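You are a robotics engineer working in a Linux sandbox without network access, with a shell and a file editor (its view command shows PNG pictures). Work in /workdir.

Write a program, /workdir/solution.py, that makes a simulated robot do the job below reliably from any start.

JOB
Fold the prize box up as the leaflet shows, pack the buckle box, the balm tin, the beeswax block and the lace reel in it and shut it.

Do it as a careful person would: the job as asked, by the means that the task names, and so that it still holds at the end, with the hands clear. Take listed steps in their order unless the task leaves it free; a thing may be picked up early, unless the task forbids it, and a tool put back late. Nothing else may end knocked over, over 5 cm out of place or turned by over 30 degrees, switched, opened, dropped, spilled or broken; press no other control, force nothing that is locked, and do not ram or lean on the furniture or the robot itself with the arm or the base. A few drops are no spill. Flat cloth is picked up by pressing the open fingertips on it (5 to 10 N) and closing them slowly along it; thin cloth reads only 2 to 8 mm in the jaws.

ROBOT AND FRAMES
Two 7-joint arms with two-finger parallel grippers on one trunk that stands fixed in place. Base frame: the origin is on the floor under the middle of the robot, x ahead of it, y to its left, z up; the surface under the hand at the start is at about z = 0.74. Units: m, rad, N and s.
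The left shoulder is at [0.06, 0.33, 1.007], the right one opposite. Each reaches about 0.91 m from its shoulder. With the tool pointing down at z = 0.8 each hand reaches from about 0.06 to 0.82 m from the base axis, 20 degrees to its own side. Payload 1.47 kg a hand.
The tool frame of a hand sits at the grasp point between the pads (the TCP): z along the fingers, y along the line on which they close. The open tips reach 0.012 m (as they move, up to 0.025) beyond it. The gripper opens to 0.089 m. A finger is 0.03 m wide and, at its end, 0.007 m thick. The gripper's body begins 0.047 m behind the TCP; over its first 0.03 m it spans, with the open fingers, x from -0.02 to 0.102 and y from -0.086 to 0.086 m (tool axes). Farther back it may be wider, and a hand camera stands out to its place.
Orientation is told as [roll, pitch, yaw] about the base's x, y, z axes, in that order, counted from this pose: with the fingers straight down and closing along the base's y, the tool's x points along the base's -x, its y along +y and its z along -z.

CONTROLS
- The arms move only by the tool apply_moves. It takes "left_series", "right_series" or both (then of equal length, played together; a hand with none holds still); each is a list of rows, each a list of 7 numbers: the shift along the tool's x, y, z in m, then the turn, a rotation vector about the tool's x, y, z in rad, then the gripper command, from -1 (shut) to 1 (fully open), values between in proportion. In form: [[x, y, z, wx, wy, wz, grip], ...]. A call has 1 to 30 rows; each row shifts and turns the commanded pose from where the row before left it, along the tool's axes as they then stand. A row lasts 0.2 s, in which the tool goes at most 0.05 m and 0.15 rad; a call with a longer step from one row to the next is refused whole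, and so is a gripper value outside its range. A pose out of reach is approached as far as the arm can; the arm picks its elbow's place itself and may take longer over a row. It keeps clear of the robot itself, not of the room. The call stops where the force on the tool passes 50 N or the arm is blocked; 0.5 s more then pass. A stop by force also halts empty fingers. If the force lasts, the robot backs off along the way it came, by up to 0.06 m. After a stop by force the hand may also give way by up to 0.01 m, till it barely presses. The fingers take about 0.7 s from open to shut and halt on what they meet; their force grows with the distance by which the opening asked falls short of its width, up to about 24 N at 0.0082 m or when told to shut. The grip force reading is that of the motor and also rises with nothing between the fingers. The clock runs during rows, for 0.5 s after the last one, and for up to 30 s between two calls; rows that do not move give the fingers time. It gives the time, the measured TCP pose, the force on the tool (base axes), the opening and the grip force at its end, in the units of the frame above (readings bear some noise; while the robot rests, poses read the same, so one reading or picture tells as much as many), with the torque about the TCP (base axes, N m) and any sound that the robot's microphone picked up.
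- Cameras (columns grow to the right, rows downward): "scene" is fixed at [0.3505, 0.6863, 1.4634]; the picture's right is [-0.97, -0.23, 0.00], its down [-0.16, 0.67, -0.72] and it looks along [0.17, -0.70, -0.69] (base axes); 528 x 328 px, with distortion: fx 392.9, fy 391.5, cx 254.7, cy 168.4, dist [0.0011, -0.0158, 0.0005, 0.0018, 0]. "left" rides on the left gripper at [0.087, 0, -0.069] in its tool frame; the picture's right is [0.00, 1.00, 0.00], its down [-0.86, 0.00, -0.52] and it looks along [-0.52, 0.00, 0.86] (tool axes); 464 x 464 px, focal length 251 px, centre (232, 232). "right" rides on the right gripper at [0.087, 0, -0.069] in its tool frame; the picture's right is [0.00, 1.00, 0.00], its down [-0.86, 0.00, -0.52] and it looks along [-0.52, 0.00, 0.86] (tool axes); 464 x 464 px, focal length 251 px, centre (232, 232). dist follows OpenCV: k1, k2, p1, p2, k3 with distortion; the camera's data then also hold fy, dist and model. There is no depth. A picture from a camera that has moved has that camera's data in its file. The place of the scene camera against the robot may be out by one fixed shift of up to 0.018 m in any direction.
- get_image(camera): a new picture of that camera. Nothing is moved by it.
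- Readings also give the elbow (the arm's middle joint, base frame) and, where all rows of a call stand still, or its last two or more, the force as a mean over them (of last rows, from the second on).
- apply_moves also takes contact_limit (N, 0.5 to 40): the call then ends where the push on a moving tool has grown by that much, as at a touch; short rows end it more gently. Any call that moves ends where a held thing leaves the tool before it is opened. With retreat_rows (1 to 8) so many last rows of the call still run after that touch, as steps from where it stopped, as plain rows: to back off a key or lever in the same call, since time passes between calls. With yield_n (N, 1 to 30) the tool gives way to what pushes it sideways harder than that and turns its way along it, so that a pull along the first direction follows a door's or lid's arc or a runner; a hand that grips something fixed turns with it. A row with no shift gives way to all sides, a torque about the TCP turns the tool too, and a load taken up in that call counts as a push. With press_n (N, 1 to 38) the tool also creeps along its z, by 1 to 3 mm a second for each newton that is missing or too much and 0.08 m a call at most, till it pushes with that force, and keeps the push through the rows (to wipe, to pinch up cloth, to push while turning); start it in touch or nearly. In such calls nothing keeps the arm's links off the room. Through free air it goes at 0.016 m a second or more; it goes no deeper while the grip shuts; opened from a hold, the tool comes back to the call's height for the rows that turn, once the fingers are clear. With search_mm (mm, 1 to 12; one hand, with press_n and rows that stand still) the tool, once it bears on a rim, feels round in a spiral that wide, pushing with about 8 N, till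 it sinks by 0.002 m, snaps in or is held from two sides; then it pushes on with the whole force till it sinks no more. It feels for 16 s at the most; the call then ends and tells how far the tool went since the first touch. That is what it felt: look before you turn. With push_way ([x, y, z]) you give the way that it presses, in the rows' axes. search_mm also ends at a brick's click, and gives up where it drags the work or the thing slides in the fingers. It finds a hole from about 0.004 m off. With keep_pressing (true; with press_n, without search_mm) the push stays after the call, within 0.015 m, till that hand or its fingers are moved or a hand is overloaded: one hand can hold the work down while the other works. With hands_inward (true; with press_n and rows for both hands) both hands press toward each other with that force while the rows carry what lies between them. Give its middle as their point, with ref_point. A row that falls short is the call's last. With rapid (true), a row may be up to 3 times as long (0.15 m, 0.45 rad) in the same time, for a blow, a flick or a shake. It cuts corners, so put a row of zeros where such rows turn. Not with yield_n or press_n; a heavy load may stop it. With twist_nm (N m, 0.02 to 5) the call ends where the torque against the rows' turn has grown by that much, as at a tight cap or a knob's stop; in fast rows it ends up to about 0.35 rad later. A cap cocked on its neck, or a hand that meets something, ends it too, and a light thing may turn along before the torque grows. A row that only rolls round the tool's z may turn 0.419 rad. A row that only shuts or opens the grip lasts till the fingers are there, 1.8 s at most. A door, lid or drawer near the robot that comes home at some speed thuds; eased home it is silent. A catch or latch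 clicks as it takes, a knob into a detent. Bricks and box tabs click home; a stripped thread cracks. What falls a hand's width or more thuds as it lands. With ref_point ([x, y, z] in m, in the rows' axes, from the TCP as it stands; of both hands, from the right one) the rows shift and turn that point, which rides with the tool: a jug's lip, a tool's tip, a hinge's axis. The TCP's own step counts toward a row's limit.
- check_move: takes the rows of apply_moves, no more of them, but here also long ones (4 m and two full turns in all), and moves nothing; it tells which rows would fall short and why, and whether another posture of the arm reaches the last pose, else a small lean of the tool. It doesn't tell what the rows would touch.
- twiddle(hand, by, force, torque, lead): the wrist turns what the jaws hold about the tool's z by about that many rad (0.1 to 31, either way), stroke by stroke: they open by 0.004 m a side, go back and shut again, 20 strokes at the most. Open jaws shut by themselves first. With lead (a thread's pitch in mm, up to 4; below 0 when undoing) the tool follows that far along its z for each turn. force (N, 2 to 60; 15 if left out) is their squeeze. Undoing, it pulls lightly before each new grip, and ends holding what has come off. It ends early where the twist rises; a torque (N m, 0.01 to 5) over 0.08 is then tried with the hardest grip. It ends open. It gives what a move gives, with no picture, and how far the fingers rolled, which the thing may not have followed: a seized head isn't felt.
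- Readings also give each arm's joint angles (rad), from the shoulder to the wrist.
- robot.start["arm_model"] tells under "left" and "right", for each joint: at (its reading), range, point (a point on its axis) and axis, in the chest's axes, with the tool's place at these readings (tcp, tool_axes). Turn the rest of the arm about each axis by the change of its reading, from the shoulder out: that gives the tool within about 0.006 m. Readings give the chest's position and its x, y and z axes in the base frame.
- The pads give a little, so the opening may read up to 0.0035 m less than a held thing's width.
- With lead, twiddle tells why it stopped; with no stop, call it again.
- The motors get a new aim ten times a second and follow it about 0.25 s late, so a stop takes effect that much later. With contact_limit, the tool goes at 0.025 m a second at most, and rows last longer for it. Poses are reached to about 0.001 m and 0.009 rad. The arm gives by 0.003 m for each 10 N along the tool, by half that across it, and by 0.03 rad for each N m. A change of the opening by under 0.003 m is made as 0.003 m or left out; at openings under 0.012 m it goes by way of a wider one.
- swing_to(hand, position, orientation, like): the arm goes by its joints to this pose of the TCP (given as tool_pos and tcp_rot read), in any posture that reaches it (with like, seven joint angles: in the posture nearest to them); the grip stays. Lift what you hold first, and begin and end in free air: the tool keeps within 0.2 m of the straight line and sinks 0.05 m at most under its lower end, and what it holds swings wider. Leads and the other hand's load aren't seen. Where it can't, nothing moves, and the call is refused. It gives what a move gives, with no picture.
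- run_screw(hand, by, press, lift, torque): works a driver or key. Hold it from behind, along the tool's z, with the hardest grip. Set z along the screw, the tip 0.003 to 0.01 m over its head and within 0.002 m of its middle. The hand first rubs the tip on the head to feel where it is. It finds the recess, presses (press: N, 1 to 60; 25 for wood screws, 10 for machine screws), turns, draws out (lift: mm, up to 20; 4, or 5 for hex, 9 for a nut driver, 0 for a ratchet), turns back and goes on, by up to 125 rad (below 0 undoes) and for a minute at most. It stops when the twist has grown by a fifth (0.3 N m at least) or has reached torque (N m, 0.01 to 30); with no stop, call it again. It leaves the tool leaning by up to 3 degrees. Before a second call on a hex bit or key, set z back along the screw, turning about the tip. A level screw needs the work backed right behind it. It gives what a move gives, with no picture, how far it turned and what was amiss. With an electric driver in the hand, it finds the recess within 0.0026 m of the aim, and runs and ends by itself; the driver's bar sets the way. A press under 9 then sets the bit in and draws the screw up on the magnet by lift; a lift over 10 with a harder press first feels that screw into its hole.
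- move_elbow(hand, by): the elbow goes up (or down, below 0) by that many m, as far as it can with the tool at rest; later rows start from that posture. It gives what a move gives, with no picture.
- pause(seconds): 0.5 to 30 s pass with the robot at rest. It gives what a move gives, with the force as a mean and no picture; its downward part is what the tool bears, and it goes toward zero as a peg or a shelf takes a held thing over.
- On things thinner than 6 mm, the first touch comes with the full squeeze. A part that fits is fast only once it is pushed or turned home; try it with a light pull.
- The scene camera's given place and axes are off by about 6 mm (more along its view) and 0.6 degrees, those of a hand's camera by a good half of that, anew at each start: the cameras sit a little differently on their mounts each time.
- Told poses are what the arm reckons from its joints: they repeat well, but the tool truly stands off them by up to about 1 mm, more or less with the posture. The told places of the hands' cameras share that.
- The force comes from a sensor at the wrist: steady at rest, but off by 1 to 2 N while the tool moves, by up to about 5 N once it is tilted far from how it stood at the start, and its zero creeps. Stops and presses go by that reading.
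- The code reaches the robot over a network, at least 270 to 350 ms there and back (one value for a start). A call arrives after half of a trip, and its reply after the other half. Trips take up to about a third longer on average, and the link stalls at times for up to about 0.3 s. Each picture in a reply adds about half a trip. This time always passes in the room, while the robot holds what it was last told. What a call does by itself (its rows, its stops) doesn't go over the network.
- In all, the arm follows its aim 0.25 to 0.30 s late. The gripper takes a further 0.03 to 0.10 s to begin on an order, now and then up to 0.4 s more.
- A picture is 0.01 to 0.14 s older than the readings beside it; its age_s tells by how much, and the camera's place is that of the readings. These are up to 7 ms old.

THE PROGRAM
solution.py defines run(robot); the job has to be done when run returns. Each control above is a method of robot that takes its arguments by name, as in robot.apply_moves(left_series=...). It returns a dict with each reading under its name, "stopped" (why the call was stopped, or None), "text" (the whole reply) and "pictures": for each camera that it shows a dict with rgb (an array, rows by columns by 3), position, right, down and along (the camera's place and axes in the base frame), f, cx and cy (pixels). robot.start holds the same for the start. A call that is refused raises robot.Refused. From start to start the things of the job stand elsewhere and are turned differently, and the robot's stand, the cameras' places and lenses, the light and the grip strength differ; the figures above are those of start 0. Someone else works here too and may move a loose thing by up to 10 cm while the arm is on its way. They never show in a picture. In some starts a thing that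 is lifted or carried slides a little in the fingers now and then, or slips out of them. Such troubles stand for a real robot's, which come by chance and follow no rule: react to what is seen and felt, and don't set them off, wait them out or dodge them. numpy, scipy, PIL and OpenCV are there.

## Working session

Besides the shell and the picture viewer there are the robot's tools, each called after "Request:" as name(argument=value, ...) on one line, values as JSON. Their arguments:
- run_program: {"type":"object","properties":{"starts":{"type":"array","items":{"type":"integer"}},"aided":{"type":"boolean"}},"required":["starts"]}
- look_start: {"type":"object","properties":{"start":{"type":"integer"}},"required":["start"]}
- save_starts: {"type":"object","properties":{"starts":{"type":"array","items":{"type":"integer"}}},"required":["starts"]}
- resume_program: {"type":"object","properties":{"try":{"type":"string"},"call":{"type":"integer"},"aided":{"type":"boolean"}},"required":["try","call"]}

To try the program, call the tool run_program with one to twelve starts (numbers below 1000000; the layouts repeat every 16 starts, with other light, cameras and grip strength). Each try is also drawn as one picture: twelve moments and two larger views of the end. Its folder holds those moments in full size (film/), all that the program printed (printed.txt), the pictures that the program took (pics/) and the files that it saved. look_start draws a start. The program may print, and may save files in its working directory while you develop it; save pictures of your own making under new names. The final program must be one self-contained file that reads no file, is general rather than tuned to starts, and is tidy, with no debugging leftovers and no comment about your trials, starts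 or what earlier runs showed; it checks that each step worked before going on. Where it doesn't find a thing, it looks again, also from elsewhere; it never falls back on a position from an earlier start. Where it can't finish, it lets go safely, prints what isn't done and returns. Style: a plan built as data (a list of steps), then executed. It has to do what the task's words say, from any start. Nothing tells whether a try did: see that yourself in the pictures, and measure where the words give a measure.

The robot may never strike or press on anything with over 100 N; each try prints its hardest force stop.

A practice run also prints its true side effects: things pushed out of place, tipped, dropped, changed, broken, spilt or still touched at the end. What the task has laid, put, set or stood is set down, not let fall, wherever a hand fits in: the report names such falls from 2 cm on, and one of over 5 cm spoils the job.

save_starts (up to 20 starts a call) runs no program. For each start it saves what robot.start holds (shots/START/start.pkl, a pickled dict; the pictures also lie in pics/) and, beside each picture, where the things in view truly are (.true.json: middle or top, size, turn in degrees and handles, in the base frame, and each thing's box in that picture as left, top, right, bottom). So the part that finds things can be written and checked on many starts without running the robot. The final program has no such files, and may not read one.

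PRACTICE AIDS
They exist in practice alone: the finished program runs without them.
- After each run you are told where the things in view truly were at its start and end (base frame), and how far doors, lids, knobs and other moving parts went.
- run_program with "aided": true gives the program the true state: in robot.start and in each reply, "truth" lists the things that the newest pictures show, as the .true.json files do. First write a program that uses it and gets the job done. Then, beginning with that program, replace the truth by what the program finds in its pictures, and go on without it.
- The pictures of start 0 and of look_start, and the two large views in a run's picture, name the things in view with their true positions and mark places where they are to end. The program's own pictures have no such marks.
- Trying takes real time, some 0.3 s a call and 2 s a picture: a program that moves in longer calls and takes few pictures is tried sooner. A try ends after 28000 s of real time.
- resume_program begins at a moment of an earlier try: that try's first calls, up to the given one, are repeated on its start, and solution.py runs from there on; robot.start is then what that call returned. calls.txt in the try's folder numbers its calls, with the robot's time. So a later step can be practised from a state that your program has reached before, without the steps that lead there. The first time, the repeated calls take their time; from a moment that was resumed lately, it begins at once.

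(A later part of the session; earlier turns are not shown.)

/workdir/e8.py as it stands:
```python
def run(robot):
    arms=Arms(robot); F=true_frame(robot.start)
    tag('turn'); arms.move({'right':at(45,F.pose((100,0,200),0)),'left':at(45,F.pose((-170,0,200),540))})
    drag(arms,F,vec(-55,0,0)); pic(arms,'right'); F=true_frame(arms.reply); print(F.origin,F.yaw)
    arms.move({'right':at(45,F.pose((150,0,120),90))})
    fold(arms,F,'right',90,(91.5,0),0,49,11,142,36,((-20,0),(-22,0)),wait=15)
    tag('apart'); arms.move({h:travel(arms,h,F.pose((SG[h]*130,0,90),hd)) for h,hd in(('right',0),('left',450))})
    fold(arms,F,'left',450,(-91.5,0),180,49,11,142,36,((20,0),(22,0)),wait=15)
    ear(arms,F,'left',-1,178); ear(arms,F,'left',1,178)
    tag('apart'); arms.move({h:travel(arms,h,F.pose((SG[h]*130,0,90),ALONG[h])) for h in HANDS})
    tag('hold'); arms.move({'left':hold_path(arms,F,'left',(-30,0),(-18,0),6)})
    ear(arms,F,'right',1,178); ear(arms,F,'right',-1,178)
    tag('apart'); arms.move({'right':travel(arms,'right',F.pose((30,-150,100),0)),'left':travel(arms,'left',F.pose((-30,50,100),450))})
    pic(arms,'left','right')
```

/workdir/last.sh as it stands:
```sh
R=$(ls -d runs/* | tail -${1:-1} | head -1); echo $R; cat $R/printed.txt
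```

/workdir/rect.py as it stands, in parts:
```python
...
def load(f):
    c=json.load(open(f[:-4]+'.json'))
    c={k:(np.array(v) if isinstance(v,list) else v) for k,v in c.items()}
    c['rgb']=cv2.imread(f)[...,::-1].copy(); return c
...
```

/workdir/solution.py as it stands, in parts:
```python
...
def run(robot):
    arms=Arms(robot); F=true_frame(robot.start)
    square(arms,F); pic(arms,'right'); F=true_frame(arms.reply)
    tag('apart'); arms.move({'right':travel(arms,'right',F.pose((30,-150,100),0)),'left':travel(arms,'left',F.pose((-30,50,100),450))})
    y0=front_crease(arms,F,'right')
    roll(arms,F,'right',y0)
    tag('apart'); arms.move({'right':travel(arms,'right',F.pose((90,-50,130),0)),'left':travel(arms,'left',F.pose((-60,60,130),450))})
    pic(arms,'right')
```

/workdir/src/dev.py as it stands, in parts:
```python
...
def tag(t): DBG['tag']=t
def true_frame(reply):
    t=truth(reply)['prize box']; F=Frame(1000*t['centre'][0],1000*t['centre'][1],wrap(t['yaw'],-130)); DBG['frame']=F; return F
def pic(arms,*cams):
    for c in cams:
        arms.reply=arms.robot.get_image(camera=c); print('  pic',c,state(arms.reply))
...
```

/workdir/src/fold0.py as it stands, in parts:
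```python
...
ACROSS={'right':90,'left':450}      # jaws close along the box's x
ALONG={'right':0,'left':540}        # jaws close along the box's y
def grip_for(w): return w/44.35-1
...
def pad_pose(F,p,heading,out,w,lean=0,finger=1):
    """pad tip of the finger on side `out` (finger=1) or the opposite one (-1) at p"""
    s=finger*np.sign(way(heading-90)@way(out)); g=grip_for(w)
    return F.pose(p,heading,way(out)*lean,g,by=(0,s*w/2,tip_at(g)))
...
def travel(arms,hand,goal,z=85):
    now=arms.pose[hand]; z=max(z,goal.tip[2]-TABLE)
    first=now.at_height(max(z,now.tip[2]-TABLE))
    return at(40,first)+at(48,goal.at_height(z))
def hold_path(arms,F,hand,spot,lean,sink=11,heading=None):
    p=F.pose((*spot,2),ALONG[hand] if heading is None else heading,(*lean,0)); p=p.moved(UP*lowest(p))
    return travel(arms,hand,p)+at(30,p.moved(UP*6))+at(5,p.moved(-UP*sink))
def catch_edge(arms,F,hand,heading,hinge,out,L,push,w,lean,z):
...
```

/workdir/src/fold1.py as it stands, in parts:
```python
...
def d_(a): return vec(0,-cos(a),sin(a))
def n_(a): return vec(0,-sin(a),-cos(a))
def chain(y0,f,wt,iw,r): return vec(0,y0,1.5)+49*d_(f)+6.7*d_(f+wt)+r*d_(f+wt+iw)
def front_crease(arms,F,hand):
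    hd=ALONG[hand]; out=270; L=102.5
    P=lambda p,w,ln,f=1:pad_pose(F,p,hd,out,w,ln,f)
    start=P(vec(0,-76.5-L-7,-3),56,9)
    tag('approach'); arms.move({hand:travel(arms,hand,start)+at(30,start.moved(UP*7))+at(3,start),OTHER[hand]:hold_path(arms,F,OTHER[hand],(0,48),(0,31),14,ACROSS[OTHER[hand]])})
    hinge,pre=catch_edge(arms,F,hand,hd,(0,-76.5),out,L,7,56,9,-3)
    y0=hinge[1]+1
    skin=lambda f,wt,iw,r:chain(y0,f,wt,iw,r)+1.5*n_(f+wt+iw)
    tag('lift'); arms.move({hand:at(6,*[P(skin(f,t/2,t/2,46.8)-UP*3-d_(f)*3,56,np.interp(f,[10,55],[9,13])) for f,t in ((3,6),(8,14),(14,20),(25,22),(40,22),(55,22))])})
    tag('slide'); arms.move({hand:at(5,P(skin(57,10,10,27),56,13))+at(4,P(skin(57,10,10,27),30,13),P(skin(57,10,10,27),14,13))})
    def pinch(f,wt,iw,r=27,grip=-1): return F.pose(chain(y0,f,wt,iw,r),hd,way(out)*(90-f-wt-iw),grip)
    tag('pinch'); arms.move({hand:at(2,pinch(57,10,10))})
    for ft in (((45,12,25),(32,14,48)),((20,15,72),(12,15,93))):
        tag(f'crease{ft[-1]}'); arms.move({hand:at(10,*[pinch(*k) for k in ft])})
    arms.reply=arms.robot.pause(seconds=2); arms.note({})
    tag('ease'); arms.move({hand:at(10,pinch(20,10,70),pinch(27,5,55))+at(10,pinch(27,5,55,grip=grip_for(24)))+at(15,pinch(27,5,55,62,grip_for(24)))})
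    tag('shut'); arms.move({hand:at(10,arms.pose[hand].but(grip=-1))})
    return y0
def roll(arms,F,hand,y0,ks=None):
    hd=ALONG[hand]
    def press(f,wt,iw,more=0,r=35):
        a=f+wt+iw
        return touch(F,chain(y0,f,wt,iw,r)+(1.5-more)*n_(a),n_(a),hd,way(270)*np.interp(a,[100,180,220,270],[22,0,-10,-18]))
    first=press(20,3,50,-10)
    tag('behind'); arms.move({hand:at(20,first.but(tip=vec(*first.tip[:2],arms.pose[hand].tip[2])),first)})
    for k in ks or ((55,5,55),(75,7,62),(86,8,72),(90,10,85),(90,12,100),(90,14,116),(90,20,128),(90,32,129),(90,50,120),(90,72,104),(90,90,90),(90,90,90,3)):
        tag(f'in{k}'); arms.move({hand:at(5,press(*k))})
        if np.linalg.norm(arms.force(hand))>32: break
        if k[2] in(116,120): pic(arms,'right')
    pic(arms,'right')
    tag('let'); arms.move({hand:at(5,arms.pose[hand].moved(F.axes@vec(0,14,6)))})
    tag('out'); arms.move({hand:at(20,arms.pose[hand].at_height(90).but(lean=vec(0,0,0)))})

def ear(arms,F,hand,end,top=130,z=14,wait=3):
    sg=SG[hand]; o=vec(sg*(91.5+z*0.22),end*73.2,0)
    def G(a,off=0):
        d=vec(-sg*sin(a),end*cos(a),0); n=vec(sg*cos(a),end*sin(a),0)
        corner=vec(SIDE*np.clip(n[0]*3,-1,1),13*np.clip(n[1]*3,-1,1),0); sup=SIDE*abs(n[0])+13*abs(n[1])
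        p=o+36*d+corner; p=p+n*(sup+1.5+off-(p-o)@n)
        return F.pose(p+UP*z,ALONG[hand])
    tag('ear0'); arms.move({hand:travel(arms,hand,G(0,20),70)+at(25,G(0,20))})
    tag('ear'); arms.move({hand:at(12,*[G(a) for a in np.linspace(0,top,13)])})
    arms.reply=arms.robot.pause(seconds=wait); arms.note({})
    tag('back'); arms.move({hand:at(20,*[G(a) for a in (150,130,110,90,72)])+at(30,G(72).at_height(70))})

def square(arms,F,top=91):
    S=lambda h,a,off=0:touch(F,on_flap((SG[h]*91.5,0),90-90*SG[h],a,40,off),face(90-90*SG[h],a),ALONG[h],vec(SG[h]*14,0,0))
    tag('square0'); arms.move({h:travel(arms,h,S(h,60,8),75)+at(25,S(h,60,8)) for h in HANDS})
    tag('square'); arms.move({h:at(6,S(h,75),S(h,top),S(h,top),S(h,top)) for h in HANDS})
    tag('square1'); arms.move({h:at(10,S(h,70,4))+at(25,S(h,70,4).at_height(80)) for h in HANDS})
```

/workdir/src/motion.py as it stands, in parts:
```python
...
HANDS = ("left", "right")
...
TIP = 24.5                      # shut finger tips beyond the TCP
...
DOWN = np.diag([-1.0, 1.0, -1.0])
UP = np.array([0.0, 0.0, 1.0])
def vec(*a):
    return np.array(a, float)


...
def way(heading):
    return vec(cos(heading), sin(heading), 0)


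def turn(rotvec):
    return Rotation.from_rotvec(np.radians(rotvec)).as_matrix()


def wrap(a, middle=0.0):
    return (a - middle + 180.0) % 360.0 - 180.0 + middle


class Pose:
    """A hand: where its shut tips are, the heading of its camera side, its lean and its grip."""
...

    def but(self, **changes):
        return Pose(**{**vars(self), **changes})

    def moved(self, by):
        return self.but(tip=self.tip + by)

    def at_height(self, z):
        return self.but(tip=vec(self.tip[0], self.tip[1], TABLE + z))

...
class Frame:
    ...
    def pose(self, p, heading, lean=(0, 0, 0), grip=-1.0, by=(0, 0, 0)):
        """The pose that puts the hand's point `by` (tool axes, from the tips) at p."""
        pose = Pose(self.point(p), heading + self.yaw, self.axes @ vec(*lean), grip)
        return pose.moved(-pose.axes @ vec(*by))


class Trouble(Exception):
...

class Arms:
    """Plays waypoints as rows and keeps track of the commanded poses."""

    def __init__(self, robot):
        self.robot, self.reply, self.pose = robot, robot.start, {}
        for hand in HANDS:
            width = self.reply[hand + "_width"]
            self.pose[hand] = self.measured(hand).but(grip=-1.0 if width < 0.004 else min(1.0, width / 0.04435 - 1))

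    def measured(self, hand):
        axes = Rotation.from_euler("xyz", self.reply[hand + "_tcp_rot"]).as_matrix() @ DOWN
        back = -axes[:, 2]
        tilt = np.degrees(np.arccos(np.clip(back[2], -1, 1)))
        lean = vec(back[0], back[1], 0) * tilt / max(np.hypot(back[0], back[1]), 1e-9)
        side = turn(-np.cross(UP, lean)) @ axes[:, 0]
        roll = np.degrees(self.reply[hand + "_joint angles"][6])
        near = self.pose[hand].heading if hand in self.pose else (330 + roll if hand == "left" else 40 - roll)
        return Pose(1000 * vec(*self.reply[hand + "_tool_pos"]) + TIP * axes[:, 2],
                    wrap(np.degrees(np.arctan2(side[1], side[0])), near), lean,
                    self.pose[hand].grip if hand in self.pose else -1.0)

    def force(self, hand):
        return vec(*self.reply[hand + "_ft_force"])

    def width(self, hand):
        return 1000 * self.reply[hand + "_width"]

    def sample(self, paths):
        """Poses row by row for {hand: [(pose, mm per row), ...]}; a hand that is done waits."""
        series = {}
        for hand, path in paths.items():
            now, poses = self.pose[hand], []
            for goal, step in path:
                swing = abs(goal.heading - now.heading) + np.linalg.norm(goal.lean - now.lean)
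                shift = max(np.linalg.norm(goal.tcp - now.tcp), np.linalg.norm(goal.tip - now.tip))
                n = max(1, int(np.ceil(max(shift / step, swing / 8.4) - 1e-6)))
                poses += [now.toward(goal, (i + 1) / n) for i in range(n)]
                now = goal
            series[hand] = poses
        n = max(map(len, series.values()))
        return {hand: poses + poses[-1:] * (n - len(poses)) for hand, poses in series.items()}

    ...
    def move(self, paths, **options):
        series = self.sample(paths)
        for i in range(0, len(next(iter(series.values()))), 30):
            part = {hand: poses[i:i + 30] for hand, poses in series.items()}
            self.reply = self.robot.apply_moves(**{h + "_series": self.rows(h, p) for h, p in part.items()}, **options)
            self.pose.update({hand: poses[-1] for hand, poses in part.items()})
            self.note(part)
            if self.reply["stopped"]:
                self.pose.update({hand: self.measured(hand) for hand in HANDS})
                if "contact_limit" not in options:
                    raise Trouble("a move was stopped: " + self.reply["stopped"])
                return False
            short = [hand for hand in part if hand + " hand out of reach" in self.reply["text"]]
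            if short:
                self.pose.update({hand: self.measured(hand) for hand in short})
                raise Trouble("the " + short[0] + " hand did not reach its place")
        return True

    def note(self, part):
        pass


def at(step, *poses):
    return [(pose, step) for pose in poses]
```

```bash
cd /workdir; python3 - <<'E'
s=open('src/fold1.py').read()
a=s.index("def front_crease"); b=s.index("def roll(")
s=s[:a]+'''def front_crease(arms,F,hand,R=-3):
    hd=ALONG[hand]; out=270; L=105.3
    P=lambda p,w,ln,f=1:pad_pose(F,p,hd,out,w,ln,f)
    start=P(vec(0,-76.5-L-7,-3),56,9)
    tag('approach'); arms.move({hand:travel(arms,hand,start)+at(30,start.moved(UP*7))+at(3,start),OTHER[hand]:hold_path(arms,F,OTHER[hand],(0,48),(0,31),14,ACROSS[OTHER[hand]])})
    hinge,pre=catch_edge(arms,F,hand,hd,(0,-76.5),out,L,7,56,9,-3)
    y0=hinge[1]+0.7
    skin=lambda f,wt,iw,r:chain(y0,f,wt,iw,r)+1.5*n_(f+wt+iw)
    tag('lift'); arms.move({hand:at(6,*[P(skin(f,t/2,t/2,49.6)-UP*3-d_(f)*3,56,np.interp(f,[10,55],[9,13])) for f,t in ((3,6),(8,14),(14,20),(25,22),(40,22),(55,22))])})
    tag('slide'); arms.move({hand:at(6,P(skin(60,7,7,27),56,16),P(skin(64,4,4,R),40,19))+at(4,P(skin(64,4,4,R),25,19),P(skin(64,4,4,R),12,19))})
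    def pinch(f,wt,iw,r=R,grip=-1):
        return F.pose(chain(y0,f,wt,iw,r) if r>0 else chain(y0,f,wt,0,r),hd,way(out)*(90-f-wt-iw),grip)
    tag('pinch'); arms.move({hand:at(2,pinch(64,7,0))})
    for ft in (((52,30,0),(40,55,0)),((28,80,0),(20,98,0))):
        tag(f'crease{ft[-1]}'); arms.move({hand:at(6,*[pinch(*k) for k in ft])})
    arms.reply=arms.robot.pause(seconds=2); arms.note({})
    tag('ease'); arms.move({hand:at(10,pinch(26,75,0),pinch(31,55,0))+at(10,pinch(31,55,0,grip=grip_for(24)))+at(15,pinch(31,55,0,62,grip_for(24)))})
    tag('shut'); arms.move({hand:at(10,arms.pose[hand].but(grip=-1))})
    return y0
'''+s[b:]
s=s.replace("((55,5,55),(75,7,62),(86,8,72),(90,10,85),(90,12,100),(90,14,116),(90,20,128),(90,32,129),(90,50,120),(90,72,104),(90,90,90),(90,90,90,3))",
"((55,50,10),(72,58,12),(82,68,14),(86,80,16),(88,88,22),(89,90,35),(90,90,50),(90,90,65),(90,90,80),(90,90,90),(90,90,90,3),(90,90,90,6))")
s=s.replace("if k[2] in(116,120)","if k[2] in(50,)").replace("first=press(20,3,50,-10)","first=press(22,50,3,-10)")
open('src/fold1.py','w').write(s)
E
cat > e9.py <<'E'
def run(robot):
    arms=Arms(robot); F=true_frame(robot.start)
    y0=front_crease(arms,F,'right')
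    roll(arms,F,'right',y0)
    tag('apart'); arms.move({'right':travel(arms,'right',F.pose((90,-50,130),0)),'left':travel(arms,'left',F.pose((-60,60,130),450))})
    pic(arms,'right')
E
sed -n 48,55p runs/024_start11/calls.txt; cat src/motion.py src/dev.py src/fold0.py src/fold1.py e9.py > solution.py; python3 -c "import solution"
```

```text
48 156.3 s get_image
49 161.0 s apply_moves
50 163.5 s apply_moves
51 165.4 s apply_moves
52 165.8 s get_image
53 169.7 s apply_moves
54 173.4 s apply_moves
55 175.1 s apply_moves
```

Request:
resume_program(try="runs/024_start11", call=53, aided=true)

```text
start 11: the program ran to its end; ended at 221 s after 24 calls; force stops 0; side effects: none; picture: runs/025_start11/film.png
truly, at the start (base frame, m): prize box middle [0.411, -0.125, 0.741], turned -90.0 degrees; buckle box middle [0.55, 0.165, 0.762], turned -147.0 degrees; prize box inside top [0.412, -0.125, 0.743], turned -90.0 degrees; balm tin middle [0.491, 0.258, 0.762], turned -147.0 degrees; beeswax block middle [0.406, 0.204, 0.761], turned -147.0 degrees; lace reel middle [0.466, 0.111, 0.762], turned -147.0 degrees; prize box back wall middle [0.512, -0.124, 0.741], turned to -0.0 degrees (shut 90.0, open 0.0); prize box left back ear middle [0.511, -0.008, 0.741], turned to 0.0 degrees (shut 90.0, open 0.0); prize box left side middle [0.41, -0.009, 0.741], turned to 0.0 degrees (shut 90.0, open 0.0); prize box lid middle [0.608, -0.124, 0.741], turned to 0.0 degrees (shut 90.0, open 0.0); prize box right back ear middle [0.512, -0.24, 0.741], turned to 0.0 degrees (shut 90.0, open 0.0); prize box right side middle [0.411, -0.241, 0.741], turned to 0.0 degrees (shut 90.0, open 0.0); prize box left lid wing middle [0.611, -0.018, 0.741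], turned to 0.0 degrees (shut 90.0, open 0.0); prize box front wall middle [0.309, -0.125, 0.741], turned to -0.0 degrees (shut 90.0, open 0.0); prize box right lid wing middle [0.611, -0.23, 0.741], turned to 0.0 degrees (shut 90.0, open 0.0); small prize board middle [0.481, 0.18, 0.746], turned -147.0 degrees
truly, at the end (base frame, m): prize box middle [0.369, -0.123, 0.742], turned -90.0 degrees; buckle box middle [0.55, 0.165, 0.762], turned -147.0 degrees; prize box inside top [0.37, -0.123, 0.743], turned -90.0 degrees; beeswax block middle [0.406, 0.204, 0.761], turned -147.0 degrees; lace reel middle [0.466, 0.111, 0.762], turned -147.0 degrees; prize box left back ear middle [0.437, -0.056, 0.769], turned to 99.7 degrees (shut 90.0, open 0.0); prize box right front ear middle [0.3, -0.189, 0.77], turned to 99.7 degrees (shut 90.0, open 0.0); prize box inner wall middle [0.273, -0.123, 0.808], turned to 13.8 degrees (shut 90.0, open 0.0); prize box right side middle [0.368, -0.218, 0.766], turned to 82.1 degrees (shut 90.0, open 0.0); prize box left side middle [0.369, -0.029, 0.766], turned to 82.5 degrees (shut 90.0, open 0.0); prize box wall top middle [0.262, -0.123, 0.783], turned to 50.3 degrees (shut 90.0, open 0.0); prize box front wall middle [0.276, -0.123, 0.761], turned to 51.0 degrees (shut 90.0, open 0.0); prize box back wall middle [0.47, -0.123, 0.742], turned to 0.0 degrees (shut 90.0, open 0.0); prize box right back ear middle [0.437, -0.191, 0.769], turned to 99.8 degrees (shut 90.0, open 0.0); prize box left front ear middle [0.3, -0.057, 0.77], turned to 99.7 degrees (shut 90.0, open 0.0); prize box left lid wing middle [0.569, -0.018, 0.742], turned to 0.0 degrees (shut 90.0, open 0.0)
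truly, parts that move: prize box back wall turns from 90 (shut) to 0 (open) degrees: -0 at the start, -0 to 0.2 on the way, 0 at the end; prize box left back ear turns from 90 (shut) to 0 (open) degrees: 0 at the start, 0 to 99.8 on the way, 99.7 at the end; prize box left side turns from 90 (shut) to 0 (open) degrees: 0 at the start, 0 to 92 on the way, 82.5 at the end; prize box lid turns from 90 (shut) to 0 (open) degrees: 0 at the start, 0 to 0 on the way, -0 at the end; prize box right back ear turns from 90 (shut) to 0 (open) degrees: 0 at the start, 0 to 99.9 on the way, 99.8 at the end; prize box right side turns from 90 (shut) to 0 (open) degrees: 0 at the start, 0 to 92 on the way, 82.1 at the end; prize box left lid wing turns from 90 (shut) to 0 (open) degrees: 0 at the start, 0 to 0 on the way, 0 at the end; prize box front wall turns from 90 (shut) to 0 (open) degrees: -0 at the start, -0.1 to 91.7 on the way, 51 at the end
14.1/0.3 lF(-9.0,-6.1,26.0) R(-1.2,-161.7,-1.0) e1.9/0.2 w56 box(1,1,1) 0/0 RS=82 LS=82 RFE=100 LFE=100 RBE=100 LBE=100 
edge t=175.0 L(2.2,49.6,9.6) e15.5/1.1 lF(-1.1,-0.5,21.7) R(-0.8,-152.5,-1.6) e1.3/0.2 w56 box(1,1,1) 0/0 
edge t=176.3 L(2.2,49.6,9.6) e15.5/1.1 lF(-1.0,-0.4,21.5) R(-1.0,-148.7,-1.5) e1.2/0.2 w56 box(1,1,1) 0/0 
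edge t=177.6 L(2.2,49.8,9.6) e15.5/1.1 lF(-0.7,-0.1,21.0) R(-0.3,-147.5,-2.4) e2.8/0.5 w58 rF(-1.3,-5.8,0.6) box(1,1,1) 0/0 
   edge at -5.3 preload 3.5 z -3.0
lift t=183.0 lF(0.5,1.2,20.7) R(-0.4,-85.0,93.2) e1.0/0.5 w56 rF(0.5,-1.5,-0.8) box(2,2,1) 0/0 FW=59 WT=9 IW=8 
slide t=186.3 lF(0.4,1.4,20.5) R(-0.3,-89.8,50.8) e0.6/0.2 w12 rF(-0.4,-1.2,-0.5) box(2,2,1) 0/0 FW=67 WT=2 IW=1 
pinch t=187.8 lF(0.4,1.2,20.8) R(-0.5,-93.7,49.4) e0.9/0.3 rF(-0.2,-1.2,-0.3) box(2,2,2) 0/0 WT=4 
crease(40, 55, 0) t=189.7 lF(0.4,1.1,20.6) R(-0.5,-108.9,39.4) e3.0/0.3 rF(2.2,-1.5,5.4) box(1,2,1) 0/0 FW=46 WT=39 IW=10 
crease(20, 98, 0) t=191.6 lF(0.4,0.9,21.0) R(-0.4,-118.6,22.7) e4.0/0.9 rF(1.4,-6.0,6.6) box(1,2,1) 0/0 FW=22 WT=90 IW=6 
crease(20, 98, 0) t=194.5 lF(0.3,1.3,20.6) rF(0.3,-6.8,6.2) box(1,2,1) 0/0 
ease t=197.8 lF(0.2,1.4,20.8) R(-0.4,-118.0,95.6) e0.8/0.4 w24 box(1,2,1) 0/0 FW=32 WT=50 IW=-0 
shut t=199.1 lF(0.1,1.3,20.8) R(-0.5,-118.4,95.9) e1.4/0.3 box(1,2,1) 0/0 
behind t=201.6 lF(0.3,1.1,20.7) R(-0.9,-148.1,46.2) e1.1/0.2 box(1,2,1) 0/0 
in(55, 50, 10) t=205.1 lF(0.3,1.3,20.8) R(-0.5,-93.1,74.4) e1.6/0.2 box(1,2,1) 0/0 FW=54 WT=60 IW=2 
in(72, 58, 12) t=207.4 lF(0.1,1.4,20.8) R(-0.2,-62.5,74.7) e1.4/0.3 rF(-0.4,-1.2,0.3) box(1,2,1) 0/0 FW=68 WT=70 IW=4 
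in(82, 68, 14) t=209.3 lF(0.2,1.3,20.9) R(-0.5,-45.8,64.6) e1.5/0.3 rF(-0.5,-1.0,1.4) box(1,2,1) 0/0 FW=77 WT=81 IW=5 
in(86, 80, 16) t=211.0 lF(0.1,1.2,21.0) R(-0.4,-31.6,53.6) e1.6/0.2 rF(0.8,-0.6,3.7) box(1,2,1) 0/0 RS=88 LS=88 RFE=117 LFE=116 FW=91 IW=7 
in(88, 88, 22) t=212.5 lF(0.7,1.9,20.2) R(-1.6,-27.6,50.2) e9.5/0.2 rF(2.2,-10.1,22.9) box(1,2,1) 0/0 RS=89 RFE=119 LFE=118 WT=78 IW=16 
in(89, 90, 35) t=214.0 lF(0.4,2.1,20.3) R(-1.7,-27.8,46.7) e15.5/0.4 rF(6.3,-11.1,37.5) box(1,2,1) 0/0 LS=90 WT=69 IW=30 
  pic right box(1,2,1) 0/0 RS=91
let t=216.3 lF(0.1,1.6,20.7) R(-2.3,-15.0,41.9) e5.2/0.5 rF(-2.0,-2.9,9.2) box(1,2,1) 0/0 LS=92 IW=32 
out t=217.7 lF(0.0,1.3,20.9) R(-0.2,-15.8,90.5) e1.5/0.3 box(1,2,1) 0/0 RS=82 LS=82 RFE=100 LFE=100 FW=51 WT=50 IW=14 
apart t=220.4 L(-60.2,60.3,130.0) e0.3/0.5 R(89.1,-50.8,130.1) e1.2/0.3 box(-1,1,2) 0/0 
  pic right box(-1,1,2) 0/0
```

```bash
cd /workdir; sh last.sh | cut -c1-190 | head -9
```

```text
runs/025_start11
approach t=173.3 L(2.1,49.6,9.6) e14.1/0.3 lF(-9.0,-6.1,26.0) R(-1.2,-161.7,-1.0) e1.9/0.2 w56 box(1,1,1) 0/0 RS=82 LS=82 RFE=100 LFE=100 RBE=100 LBE=100 
edge t=175.0 L(2.2,49.6,9.6) e15.5/1.1 lF(-1.1,-0.5,21.7) R(-0.8,-152.5,-1.6) e1.3/0.2 w56 box(1,1,1) 0/0 
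edge t=176.3 L(2.2,49.6,9.6) e15.5/1.1 lF(-1.0,-0.4,21.5) R(-1.0,-148.7,-1.5) e1.2/0.2 w56 box(1,1,1) 0/0 
edge t=177.6 L(2.2,49.8,9.6) e15.5/1.1 lF(-0.7,-0.1,21.0) R(-0.3,-147.5,-2.4) e2.8/0.5 w58 rF(-1.3,-5.8,0.6) box(1,1,1) 0/0 
   edge at -5.3 preload 3.5 z -3.0
lift t=183.0 lF(0.5,1.2,20.7) R(-0.4,-85.0,93.2) e1.0/0.5 w56 rF(0.5,-1.5,-0.8) box(2,2,1) 0/0 FW=59 WT=9 IW=8 
slide t=186.3 lF(0.4,1.4,20.5) R(-0.3,-89.8,50.8) e0.6/0.2 w12 rF(-0.4,-1.2,-0.5) box(2,2,1) 0/0 FW=67 WT=2 IW=1 
pinch t=187.8 lF(0.4,1.2,20.8) R(-0.5,-93.7,49.4) e0.9/0.3 rF(-0.2,-1.2,-0.3) box(2,2,2) 0/0 WT=4 
```

```bash
cd /workdir; python3 - <<'E'
s=open('src/fold1.py').read()
s=s.replace("L=105.3","L=101.5").replace("y0=hinge[1]+0.7","y0=hinge[1]+0.5").replace("skin(f,t/2,t/2,49.6)","skin(f,t/2,t/2,46)")
s=s.replace("for a in (150,130,110,90,72)])+at(30,G(72).at_height(70))","for a in (130,110,90,70,60)])+at(30,G(60).at_height(70))")
s=s.replace("def square(arms,F,top=91)","def square(arms,F,top=90)")
open('src/fold1.py','w').write(s)
s=open('e8.py').read().replace(',178)',',149)').replace("wait=15","wait=10")
s=s[:s.rindex("    tag('apart')")]+'''    square(arms,F); pic(arms,'right'); F=true_frame(arms.reply)
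    tag('apart'); arms.move({'right':travel(arms,'right',F.pose((30,-150,100),0)),'left':travel(arms,'left',F.pose((-30,50,100),450))})
    y0=front_crease(arms,F,'right')
    roll(arms,F,'right',y0)
    tag('apart'); arms.move({'right':travel(arms,'right',F.pose((90,-50,130),0)),'left':travel(arms,'left',F.pose((-60,60,130),450))})
    pic(arms,'right')
'''
open('e8.py','w').write(s)
E
cat src/motion.py src/dev.py src/fold0.py src/fold1.py e8.py > solution.py; python3 -c "import solution"
```

```text
(no output)
```

Request:
run_program(starts=[11], aided=true)

```text
start 11: the program crashed; ended at 159 s after 53 calls; force stops 0; side effects: prize box is still touched; prize box inner is still touched; picture: runs/026_start11/film.png
truly, at the start (base frame, m): prize box middle [0.411, -0.125, 0.741], turned -90.0 degrees; buckle box middle [0.55, 0.165, 0.762], turned -147.0 degrees; prize box inside top [0.412, -0.125, 0.743], turned -90.0 degrees; balm tin middle [0.491, 0.258, 0.762], turned -147.0 degrees; beeswax block middle [0.406, 0.204, 0.761], turned -147.0 degrees; lace reel middle [0.466, 0.111, 0.762], turned -147.0 degrees; prize box back wall middle [0.512, -0.124, 0.741], turned to -0.0 degrees (shut 90.0, open 0.0); prize box left back ear middle [0.511, -0.008, 0.741], turned to 0.0 degrees (shut 90.0, open 0.0); prize box left side middle [0.41, -0.009, 0.741], turned to 0.0 degrees (shut 90.0, open 0.0); prize box lid middle [0.608, -0.124, 0.741], turned to 0.0 degrees (shut 90.0, open 0.0); prize box right back ear middle [0.512, -0.24, 0.741], turned to 0.0 degrees (shut 90.0, open 0.0); prize box right side middle [0.411, -0.241, 0.741], turned to 0.0 degrees (shut 90.0, open 0.0); prize box left lid wing middle [0.611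, -0.018, 0.741], turned to 0.0 degrees (shut 90.0, open 0.0); prize box front wall middle [0.309, -0.125, 0.741], turned to -0.0 degrees (shut 90.0, open 0.0); prize box right lid wing middle [0.611, -0.23, 0.741], turned to 0.0 degrees (shut 90.0, open 0.0); small prize board middle [0.481, 0.18, 0.746], turned -147.0 degrees
truly, at the end (base frame, m): prize box middle [0.371, -0.126, 0.742], turned -89.0 degrees; buckle box middle [0.55, 0.165, 0.762], turned -147.0 degrees; prize box inside top [0.373, -0.126, 0.743], turned -89.0 degrees; balm tin middle [0.491, 0.258, 0.762], turned -147.0 degrees; beeswax block middle [0.406, 0.204, 0.761], turned -147.0 degrees; lace reel middle [0.466, 0.111, 0.762], turned -147.0 degrees; prize box inner wall middle [0.215, -0.128, 0.749], turned to 1.9 degrees (shut 90.0, open 0.0); prize box wall top middle [0.242, -0.128, 0.745], turned to 2.4 degrees (shut 90.0, open 0.0); prize box back wall middle [0.473, -0.124, 0.741], turned to 0.2 degrees (shut 90.0, open 0.0); prize box front wall middle [0.27, -0.128, 0.744], turned to 3.2 degrees (shut 90.0, open 0.0); prize box right back ear middle [0.45, -0.192, 0.769], turned to 82.3 degrees (shut 90.0, open 0.0); prize box left back ear middle [0.447, -0.057, 0.769], turned to 82.0 degrees (shut 90.0, open 0.0); prize box left front ear middle [0.292, -0.061, 0.77], turned to 79.2 degrees (shut 90.0, open 0.0); prize box right front ear middle [0.296, -0.193, 0.77], turned to 83.2 degrees (shut 90.0, open 0.0); prize box right side middle [0.373, -0.22, 0.766], turned to 82.5 degrees (shut 90.0, open 0.0); prize box left side middle [0.37, -0.031, 0.766], turned to 82.4 degrees (shut 90.0, open 0.0)
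truly, parts that move: prize box back wall turns from 90 (shut) to 0 (open) degrees: -0 at the start, -0 to 0.2 on the way, 0.2 at the end; prize box left back ear turns from 90 (shut) to 0 (open) degrees: 0 at the start, -7.4 to 145.7 on the way, 82 at the end; prize box left side turns from 90 (shut) to 0 (open) degrees: 0 at the start, 0 to 138.1 on the way, 82.4 at the end; prize box lid turns from 90 (shut) to 0 (open) degrees: 0 at the start, 0 to 0 on the way, -0 at the end; prize box right back ear turns from 90 (shut) to 0 (open) degrees: 0 at the start, -7.7 to 143.9 on the way, 82.3 at the end; prize box right side turns from 90 (shut) to 0 (open) degrees: 0 at the start, 0 to 138.3 on the way, 82.5 at the end; prize box left lid wing turns from 90 (shut) to 0 (open) degrees: 0 at the start, 0 to 0 on the way, 0 at the end; prize box front wall turns from 90 (shut) to 0 (open) degrees: -0 at the start, -0 to 3.2 on the way, 3.2 at the end
) R(59.6,56.1,12.7) e1.3/0.3 rF(-0.8,0.2,0.5) box(0,0,1) -1/0 RBE=143 
ear t=123.4 lF(-2.6,-3.1,13.0) box(0,0,1) -1/0 RS=80 
back t=125.9 lF(-2.5,-3.1,12.4) R(79.6,105.7,68.8) e1.3/0.3 box(0,0,1) -1/0 RBE=82 
ear0 t=128.6 lF(-2.7,-3.2,13.1) R(131.0,-109.7,12.0) e2.1/0.2 box(1,-0,1) -1/0 
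ear t=132.7 lF(-2.7,-3.0,13.0) R(60.3,-56.0,12.3) e1.8/0.4 rF(-0.8,-0.7,0.0) box(1,-0,1) -1/0 RFE=146 
ear t=136.6 lF(-2.6,-2.9,12.9) rF(-0.8,-0.4,0.1) box(1,-0,1) -1/0 
back t=139.2 lF(-2.4,-2.7,12.8) R(79.5,-106.5,67.9) e2.3/0.4 box(1,-0,1) -1/0 RFE=83 
square0 t=141.7 L(-132.8,0.4,20.9) e0.6/0.4 R(133.3,0.1,19.6) e1.8/0.3 box(0,0,2) -1/0 
square t=144.3 L(-107.1,0.0,36.7) e0.7/0.4 lF(-1.0,-0.1,-0.2) R(107.8,1.0,36.0) e1.7/0.3 box(0,0,4) 0/0 RS=90 LS=90 
square1 t=146.2 L(-123.3,0.3,79.4) e0.8/0.4 R(124.8,0.0,77.8) e2.5/0.3 box(1,-0,2) 0/0 RS=82 LS=82 
  pic right box(1,-0,2) 0/0
apart t=150.6 L(-29.7,50.3,99.5) e0.6/0.3 R(30.5,-149.7,97.9) e2.2/0.4 box(0,0,2) 0/0 
approach t=154.3 L(2.0,50.1,9.9) e14.4/0.5 lF(-9.4,-5.8,27.3) R(-0.1,-157.0,-3.7) e1.8/0.3 w56 box(1,2,1) 0/0 
edge t=156.0 L(2.1,50.2,9.9) e15.9/1.3 lF(-1.4,-0.9,22.9) R(-0.1,-147.8,-3.5) e1.6/0.2 w56 box(1,2,1) 0/0 
edge t=157.3 L(2.1,50.4,9.8) e15.9/1.4 lF(-1.2,-0.7,22.9) R(0.1,-146.5,-4.6) e3.5/0.2 w58 rF(-1.0,-8.0,3.0) box(1,2,1) 0/0 
   edge at -2.5 preload 3.1 z -3.0
lift t=159.3 lF(-0.5,0.4,1.6) R(1.2,-145.4,6.8) e101.9/4.3 w56 box(2,3,2) 0/0 FW=3 WT=2 IW=2 stopped in row 3 (right hand): the held thing left the tool; the commanded pose is now the measured one
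Traceback (most recent call last):
  File "solution.py", line 383, in run
    y0=front_crease(arms,F,'right')
  File "solution.py", line 326, in front_crease
    tag('lift'); arms.move({hand:at(6,*[P(skin(f,t/2,t/2,46)-UP*3-d_(f)*3,56,np.interp(f,[10,55],[9,13])) for f,t in ((3,6),(8,14),(14,20),(25,22),(40,22),(55,22))])})
                 ~~~~~~~~~^^^^^^^^^^^^^^^^^^^^^^^^^^^^^^^^^^^^^^^^^^^^^^^^^^^^^^^^^^^^^^^^^^^^^^^^^^^^^^^^^^^^^^^^^^^^^^^^^^^^^^^^^^^^^^^^^^^^^^^^^^^^^^^^^^^^^^^^^^^^^
  File "solution.py", line 147, in move
    raise Trouble("a move was stopped: " + self.reply["stopped"])
<run_path>.Trouble: a move was stopped: stopped in row 3 (right hand): the held thing left the tool; the commanded pose is now the measured one
```

```bash
cd /workdir; sh last.sh | cut -c1-170 | head -24; python3 - <<'E'
import pickle
L=pickle.load(open('runs/019_start11/log.pkl','rb')); print(L[0]['text'])
E
```

```text
runs/026_start11
turn t=6.7 L(-186.9,-0.6,207.2) e1.3/0.4 R(89.9,6.5,202.3) e1.1/0.4 box(0,0,1) 0/0 
turn t=8.2 L(-169.9,0.5,199.2) e1.0/0.3 R(100.0,-0.4,198.7) e1.4/0.4 box(0,0,1) 0/0 
drag t=13.4 R(-0.1,-55.4,59.8) e2.2/0.2 box(-2,-43,2) 1/0 
  pic right box(-2,-43,2) 1/0
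[ 368. -123.  740.] -89.0
drag t=17.1 R(150.3,-0.4,118.7) e1.4/0.3 box(0,0,2) 0/0 
approach t=20.5 L(-18.7,1.6,7.7) e11.2/0.5 lF(-7.5,-5.5,23.1) R(123.5,0.0,0.4) e1.9/0.5 w51 rF(1.7,-2.1,8.1) box(0,1,1) 0/0 
edge t=22.3 L(-18.6,1.6,7.8) e12.6/0.9 lF(-2.7,-2.5,20.0) R(115.6,0.3,0.7) e2.3/0.5 w51 rF(3.7,-0.5,6.1) box(0,1,1) 0/0 
edge t=23.5 L(-18.6,1.6,7.8) e12.6/0.9 lF(-3.0,-2.5,20.4) R(114.1,0.5,0.8) e4.4/0.7 w52 rF(9.5,0.3,6.7) box(0,1,1) 0/0 
   edge at -0.2 preload 5.5 z 0.2
fold20 t=25.2 lF(-3.6,-2.7,20.7) R(112.4,0.3,12.1) e5.5/0.5 w52 rF(10.2,2.6,-1.7) box(0,1,1) -1/0 RS=14 
fold50 t=27.4 lF(-3.3,-2.3,20.3) R(100.6,0.3,36.5) e4.9/1.0 w52 rF(11.2,-0.3,4.5) box(0,1,1) -1/0 RS=42 
fold72 t=29.3 lF(-3.3,-2.2,20.0) R(86.2,0.3,51.2) e4.4/1.0 w52 rF(9.2,-4.2,10.7) box(0,1,1) -1/0 RS=64 
slide t=31.1 lF(-3.5,-2.3,20.5) R(78.3,-0.2,40.4) e2.0/0.3 w51 rF(2.8,-0.3,0.5) box(0,1,1) -1/0 RS=72 
over t=33.4 lF(-3.5,-2.2,20.4) R(54.7,0.1,31.5) e2.9/0.3 w26 rF(4.9,-1.9,7.7) box(0,1,1) -1/0 RS=137 RFE=-4 RBE=-4 
over t=44.2 lF(-3.3,-2.1,20.2) rF(3.9,-1.7,6.6) box(0,1,1) -1/0 RFE=-8 RBE=-8 
away t=46.4 lF(-3.4,-2.2,20.2) R(75.1,0.1,69.6) e0.7/0.2 w26 box(0,1,1) -1/0 RS=82 RFE=-1 RBE=-1 
apart t=50.7 L(-128.6,0.9,89.1) e1.9/0.4 R(130.1,-0.1,88.5) e1.5/0.1 box(-1,0,2) -1/0 
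approach t=53.9 L(-121.6,1.1,0.7) e2.4/0.1 w50 lF(-0.4,-0.4,4.0) R(20.3,0.5,8.3) e11.7/0.3 rF(3.0,-13.6,39.4) box(-1,0,1) -1/0 
edge t=55.6 L(-116.1,1.2,-0.0) e3.2/0.5 w51 lF(-5.9,-0.3,5.9) R(20.3,0.6,8.3) e13.1/1.1 rF(0.9,-3.9,32.7) box(-1,1,1) -1/0 
edge t=56.6 L(-115.7,1.3,-0.3) e5.1/1.0 w52 lF(-9.7,-1.1,7.8) R(20.4,0.6,8.3) e13.1/1.1 rF(1.0,-3.9,32.8) box(-1,1,1) -1/0 
   edge at 1.3 preload 5.9 z -1.0
fold20 t=58.4 L(-114.3,1.4,11.4) e6.6/0.6 w51 lF(-8.3,2.4,-1.9) rF(1.1,-4.1,33.1) box(-1,1,1) -1/0 LS=13 
clock: 115.1
left_tool_pos: [0.4253, -0.1275, 0.7706]
left_tcp_rot: [0.001, -0.487, -3.141]
left_ft_force: [-4.9, 7.7, 22.1]
left_moment: [0.16, 0.12, 0.02]
left_width: 0.0
left_grasp_force: 19.2
left_joint angles: [0.606, 0.937, 0.255, 1.244, 0.141, 1.328, 0.737]
left_elbow: [0.271, 0.1681, 1.14]
right_tool_pos: [0.209, -0.1258, 0.7618]
right_tcp_rot: [-0.161, 0.004, 1.572]
right_ft_force: [0.0, 0.1, 0.0]
right_moment: [-0.02, 0.0, 0.0]
right_width: 0.0559
right_grasp_force: 0.0
right_joint angles: [0.506, -0.288, 0.625, 3.081, 0.094, 0.229, 2.592]
right_elbow: [0.0081, -0.3239, 1.2997]
left joints allow a turn about the tool's z of: [4.189, -2.618]
right joints allow a turn about the tool's z of: [0.175, -6.283]
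chest position: [-0.0004, 0.0003, 1.0071]
chest axes: [[1.0, 0.0, 0.0004], [0.0, 1.0, -0.0003], [-0.0004, 0.0003, 1.0]]
```

```bash
cd /workdir; python3 - <<'E'
s=open('src/motion.py').read()
s=s.replace('''    def but(self, **changes):''','''    def turned(self, axes):
        """This pose with these tool axes; its heading stays within half a turn."""
        back = -axes[:, 2]
        lean = vec(back[0], back[1], 0) * np.degrees(np.arccos(min(back[2], 1))) / max(np.hypot(*back[:2]), 1e-9)
        side = turn(-np.cross(UP, lean)) @ axes[:, 0]
        return self.but(heading=wrap(np.degrees(np.arctan2(side[1], side[0])), self.heading), lean=lean)

    def but(self, **changes):''')
a=s.index("class Arms:"); b=s.index("    def force(self")
s=s[:a]+'''class Arms:
    """Plays waypoints as rows and keeps track of the commanded poses, which the robot does not tell."""

    READING = np.diag([0.6, 0.6, 0.6, 0.3, 0.3, 0.3]) ** 2

    def __init__(self, robot):
        self.robot, self.reply, self.pose, self.doubt = robot, robot.start, {}, {}
        for hand in HANDS:
            roll = np.degrees(self.reply[hand + "_joint angles"][6])
            grip = -1.0 if self.width(hand) < 4 else min(1.0, grip_for(self.width(hand)))
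            self.pose[hand] = Pose((0, 0, 0), 330 + roll if hand == "left" else 40 - roll, grip=grip)
            self.restart(hand)

    def measured(self, hand):
        axes = Rotation.from_euler("xyz", self.reply[hand + "_tcp_rot"]).as_matrix() @ DOWN
        return self.pose[hand].turned(axes).but(tip=1000 * vec(*self.reply[hand + "_tool_pos"]) + TIP * axes[:, 2])

    def restart(self, hand):
        self.pose[hand], self.doubt[hand] = self.measured(hand), self.READING.copy()

    def track(self, hand, went):
        """Kalman step: in free air the reading shows where the commanded pose lies."""
        carry = np.eye(6)
        carry[:3, 3:] = np.radians(np.cross(went, np.eye(3)))
        self.doubt[hand] = doubt = carry @ self.doubt[hand] @ carry.T + 0.01 * self.READING
        pose, seen = self.pose[hand], self.measured(hand)
        miss = vec(*seen.tip - pose.tip, *Rotation.from_matrix(seen.axes @ pose.axes.T).as_rotvec(degrees=True))
        if np.linalg.norm(self.force(hand)) < 1.2:
            gain = doubt @ np.linalg.inv(doubt + self.READING)
            fix = gain @ miss
            self.pose[hand] = pose.moved(fix[:3]).turned(turn(fix[3:]) @ pose.axes)
            self.doubt[hand] = doubt - gain @ doubt

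'''+s[b:]
a=s.index("            self.pose.update({hand: poses[-1]"); b=s.index("    def note(")
s=s[:a]+'''            went = {hand: poses[-1].tip - self.pose[hand].tip for hand, poses in part.items()}
            self.pose.update({hand: poses[-1] for hand, poses in part.items()})
            self.note(part)
            if self.reply["stopped"]:
                for hand in HANDS:
                    self.restart(hand)
                if "contact_limit" not in options:
                    raise Trouble("a move was stopped: " + self.reply["stopped"])
                return False
            short = [hand for hand in part if hand + " hand out of reach" in self.reply["text"]]
            for hand in short:
                self.restart(hand)
            if short:
                raise Trouble("the " + short[0] + " hand did not reach its place")
            for hand in part:
                self.track(hand, went[hand])
        return True

'''+s[b:]
s=s.replace("def wrap(a,","def grip_for(width):\n    return width / 44.35 - 1\n\n\ndef wrap(a,")
open('src/motion.py','w').write(s)
s=open('src/fold1.py').read()
s=s.replace("start=P(vec(0,-76.5-L-7,-3),56,9)","start=P(vec(0,-76.5-L-7,-3),56,13)").replace("out,L,7,56,9,-3)","out,L,7,56,13,-3)").replace("np.interp(f,[10,55],[9,13])","13")
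open('src/fold1.py','w').write(s)
import numpy as np
w=np.array([1.,2,3]); th=np.array([.1,.5,-.2]); print(np.cross(w,np.eye(3))@th, np.cross(th,w))
E
sed -n 48,53p runs/026_start11/calls.txt; cat src/motion.py src/dev.py src/fold0.py src/fold1.py e9.py > solution.py; python3 -c "import solution"
```

```text
[ 1.9 -0.5 -0.3] [ 1.9 -0.5 -0.3]
48 146.7 s get_image
49 150.6 s apply_moves
50 154.3 s apply_moves
51 156.0 s apply_moves
52 157.3 s apply_moves
53 159.3 s apply_moves
```

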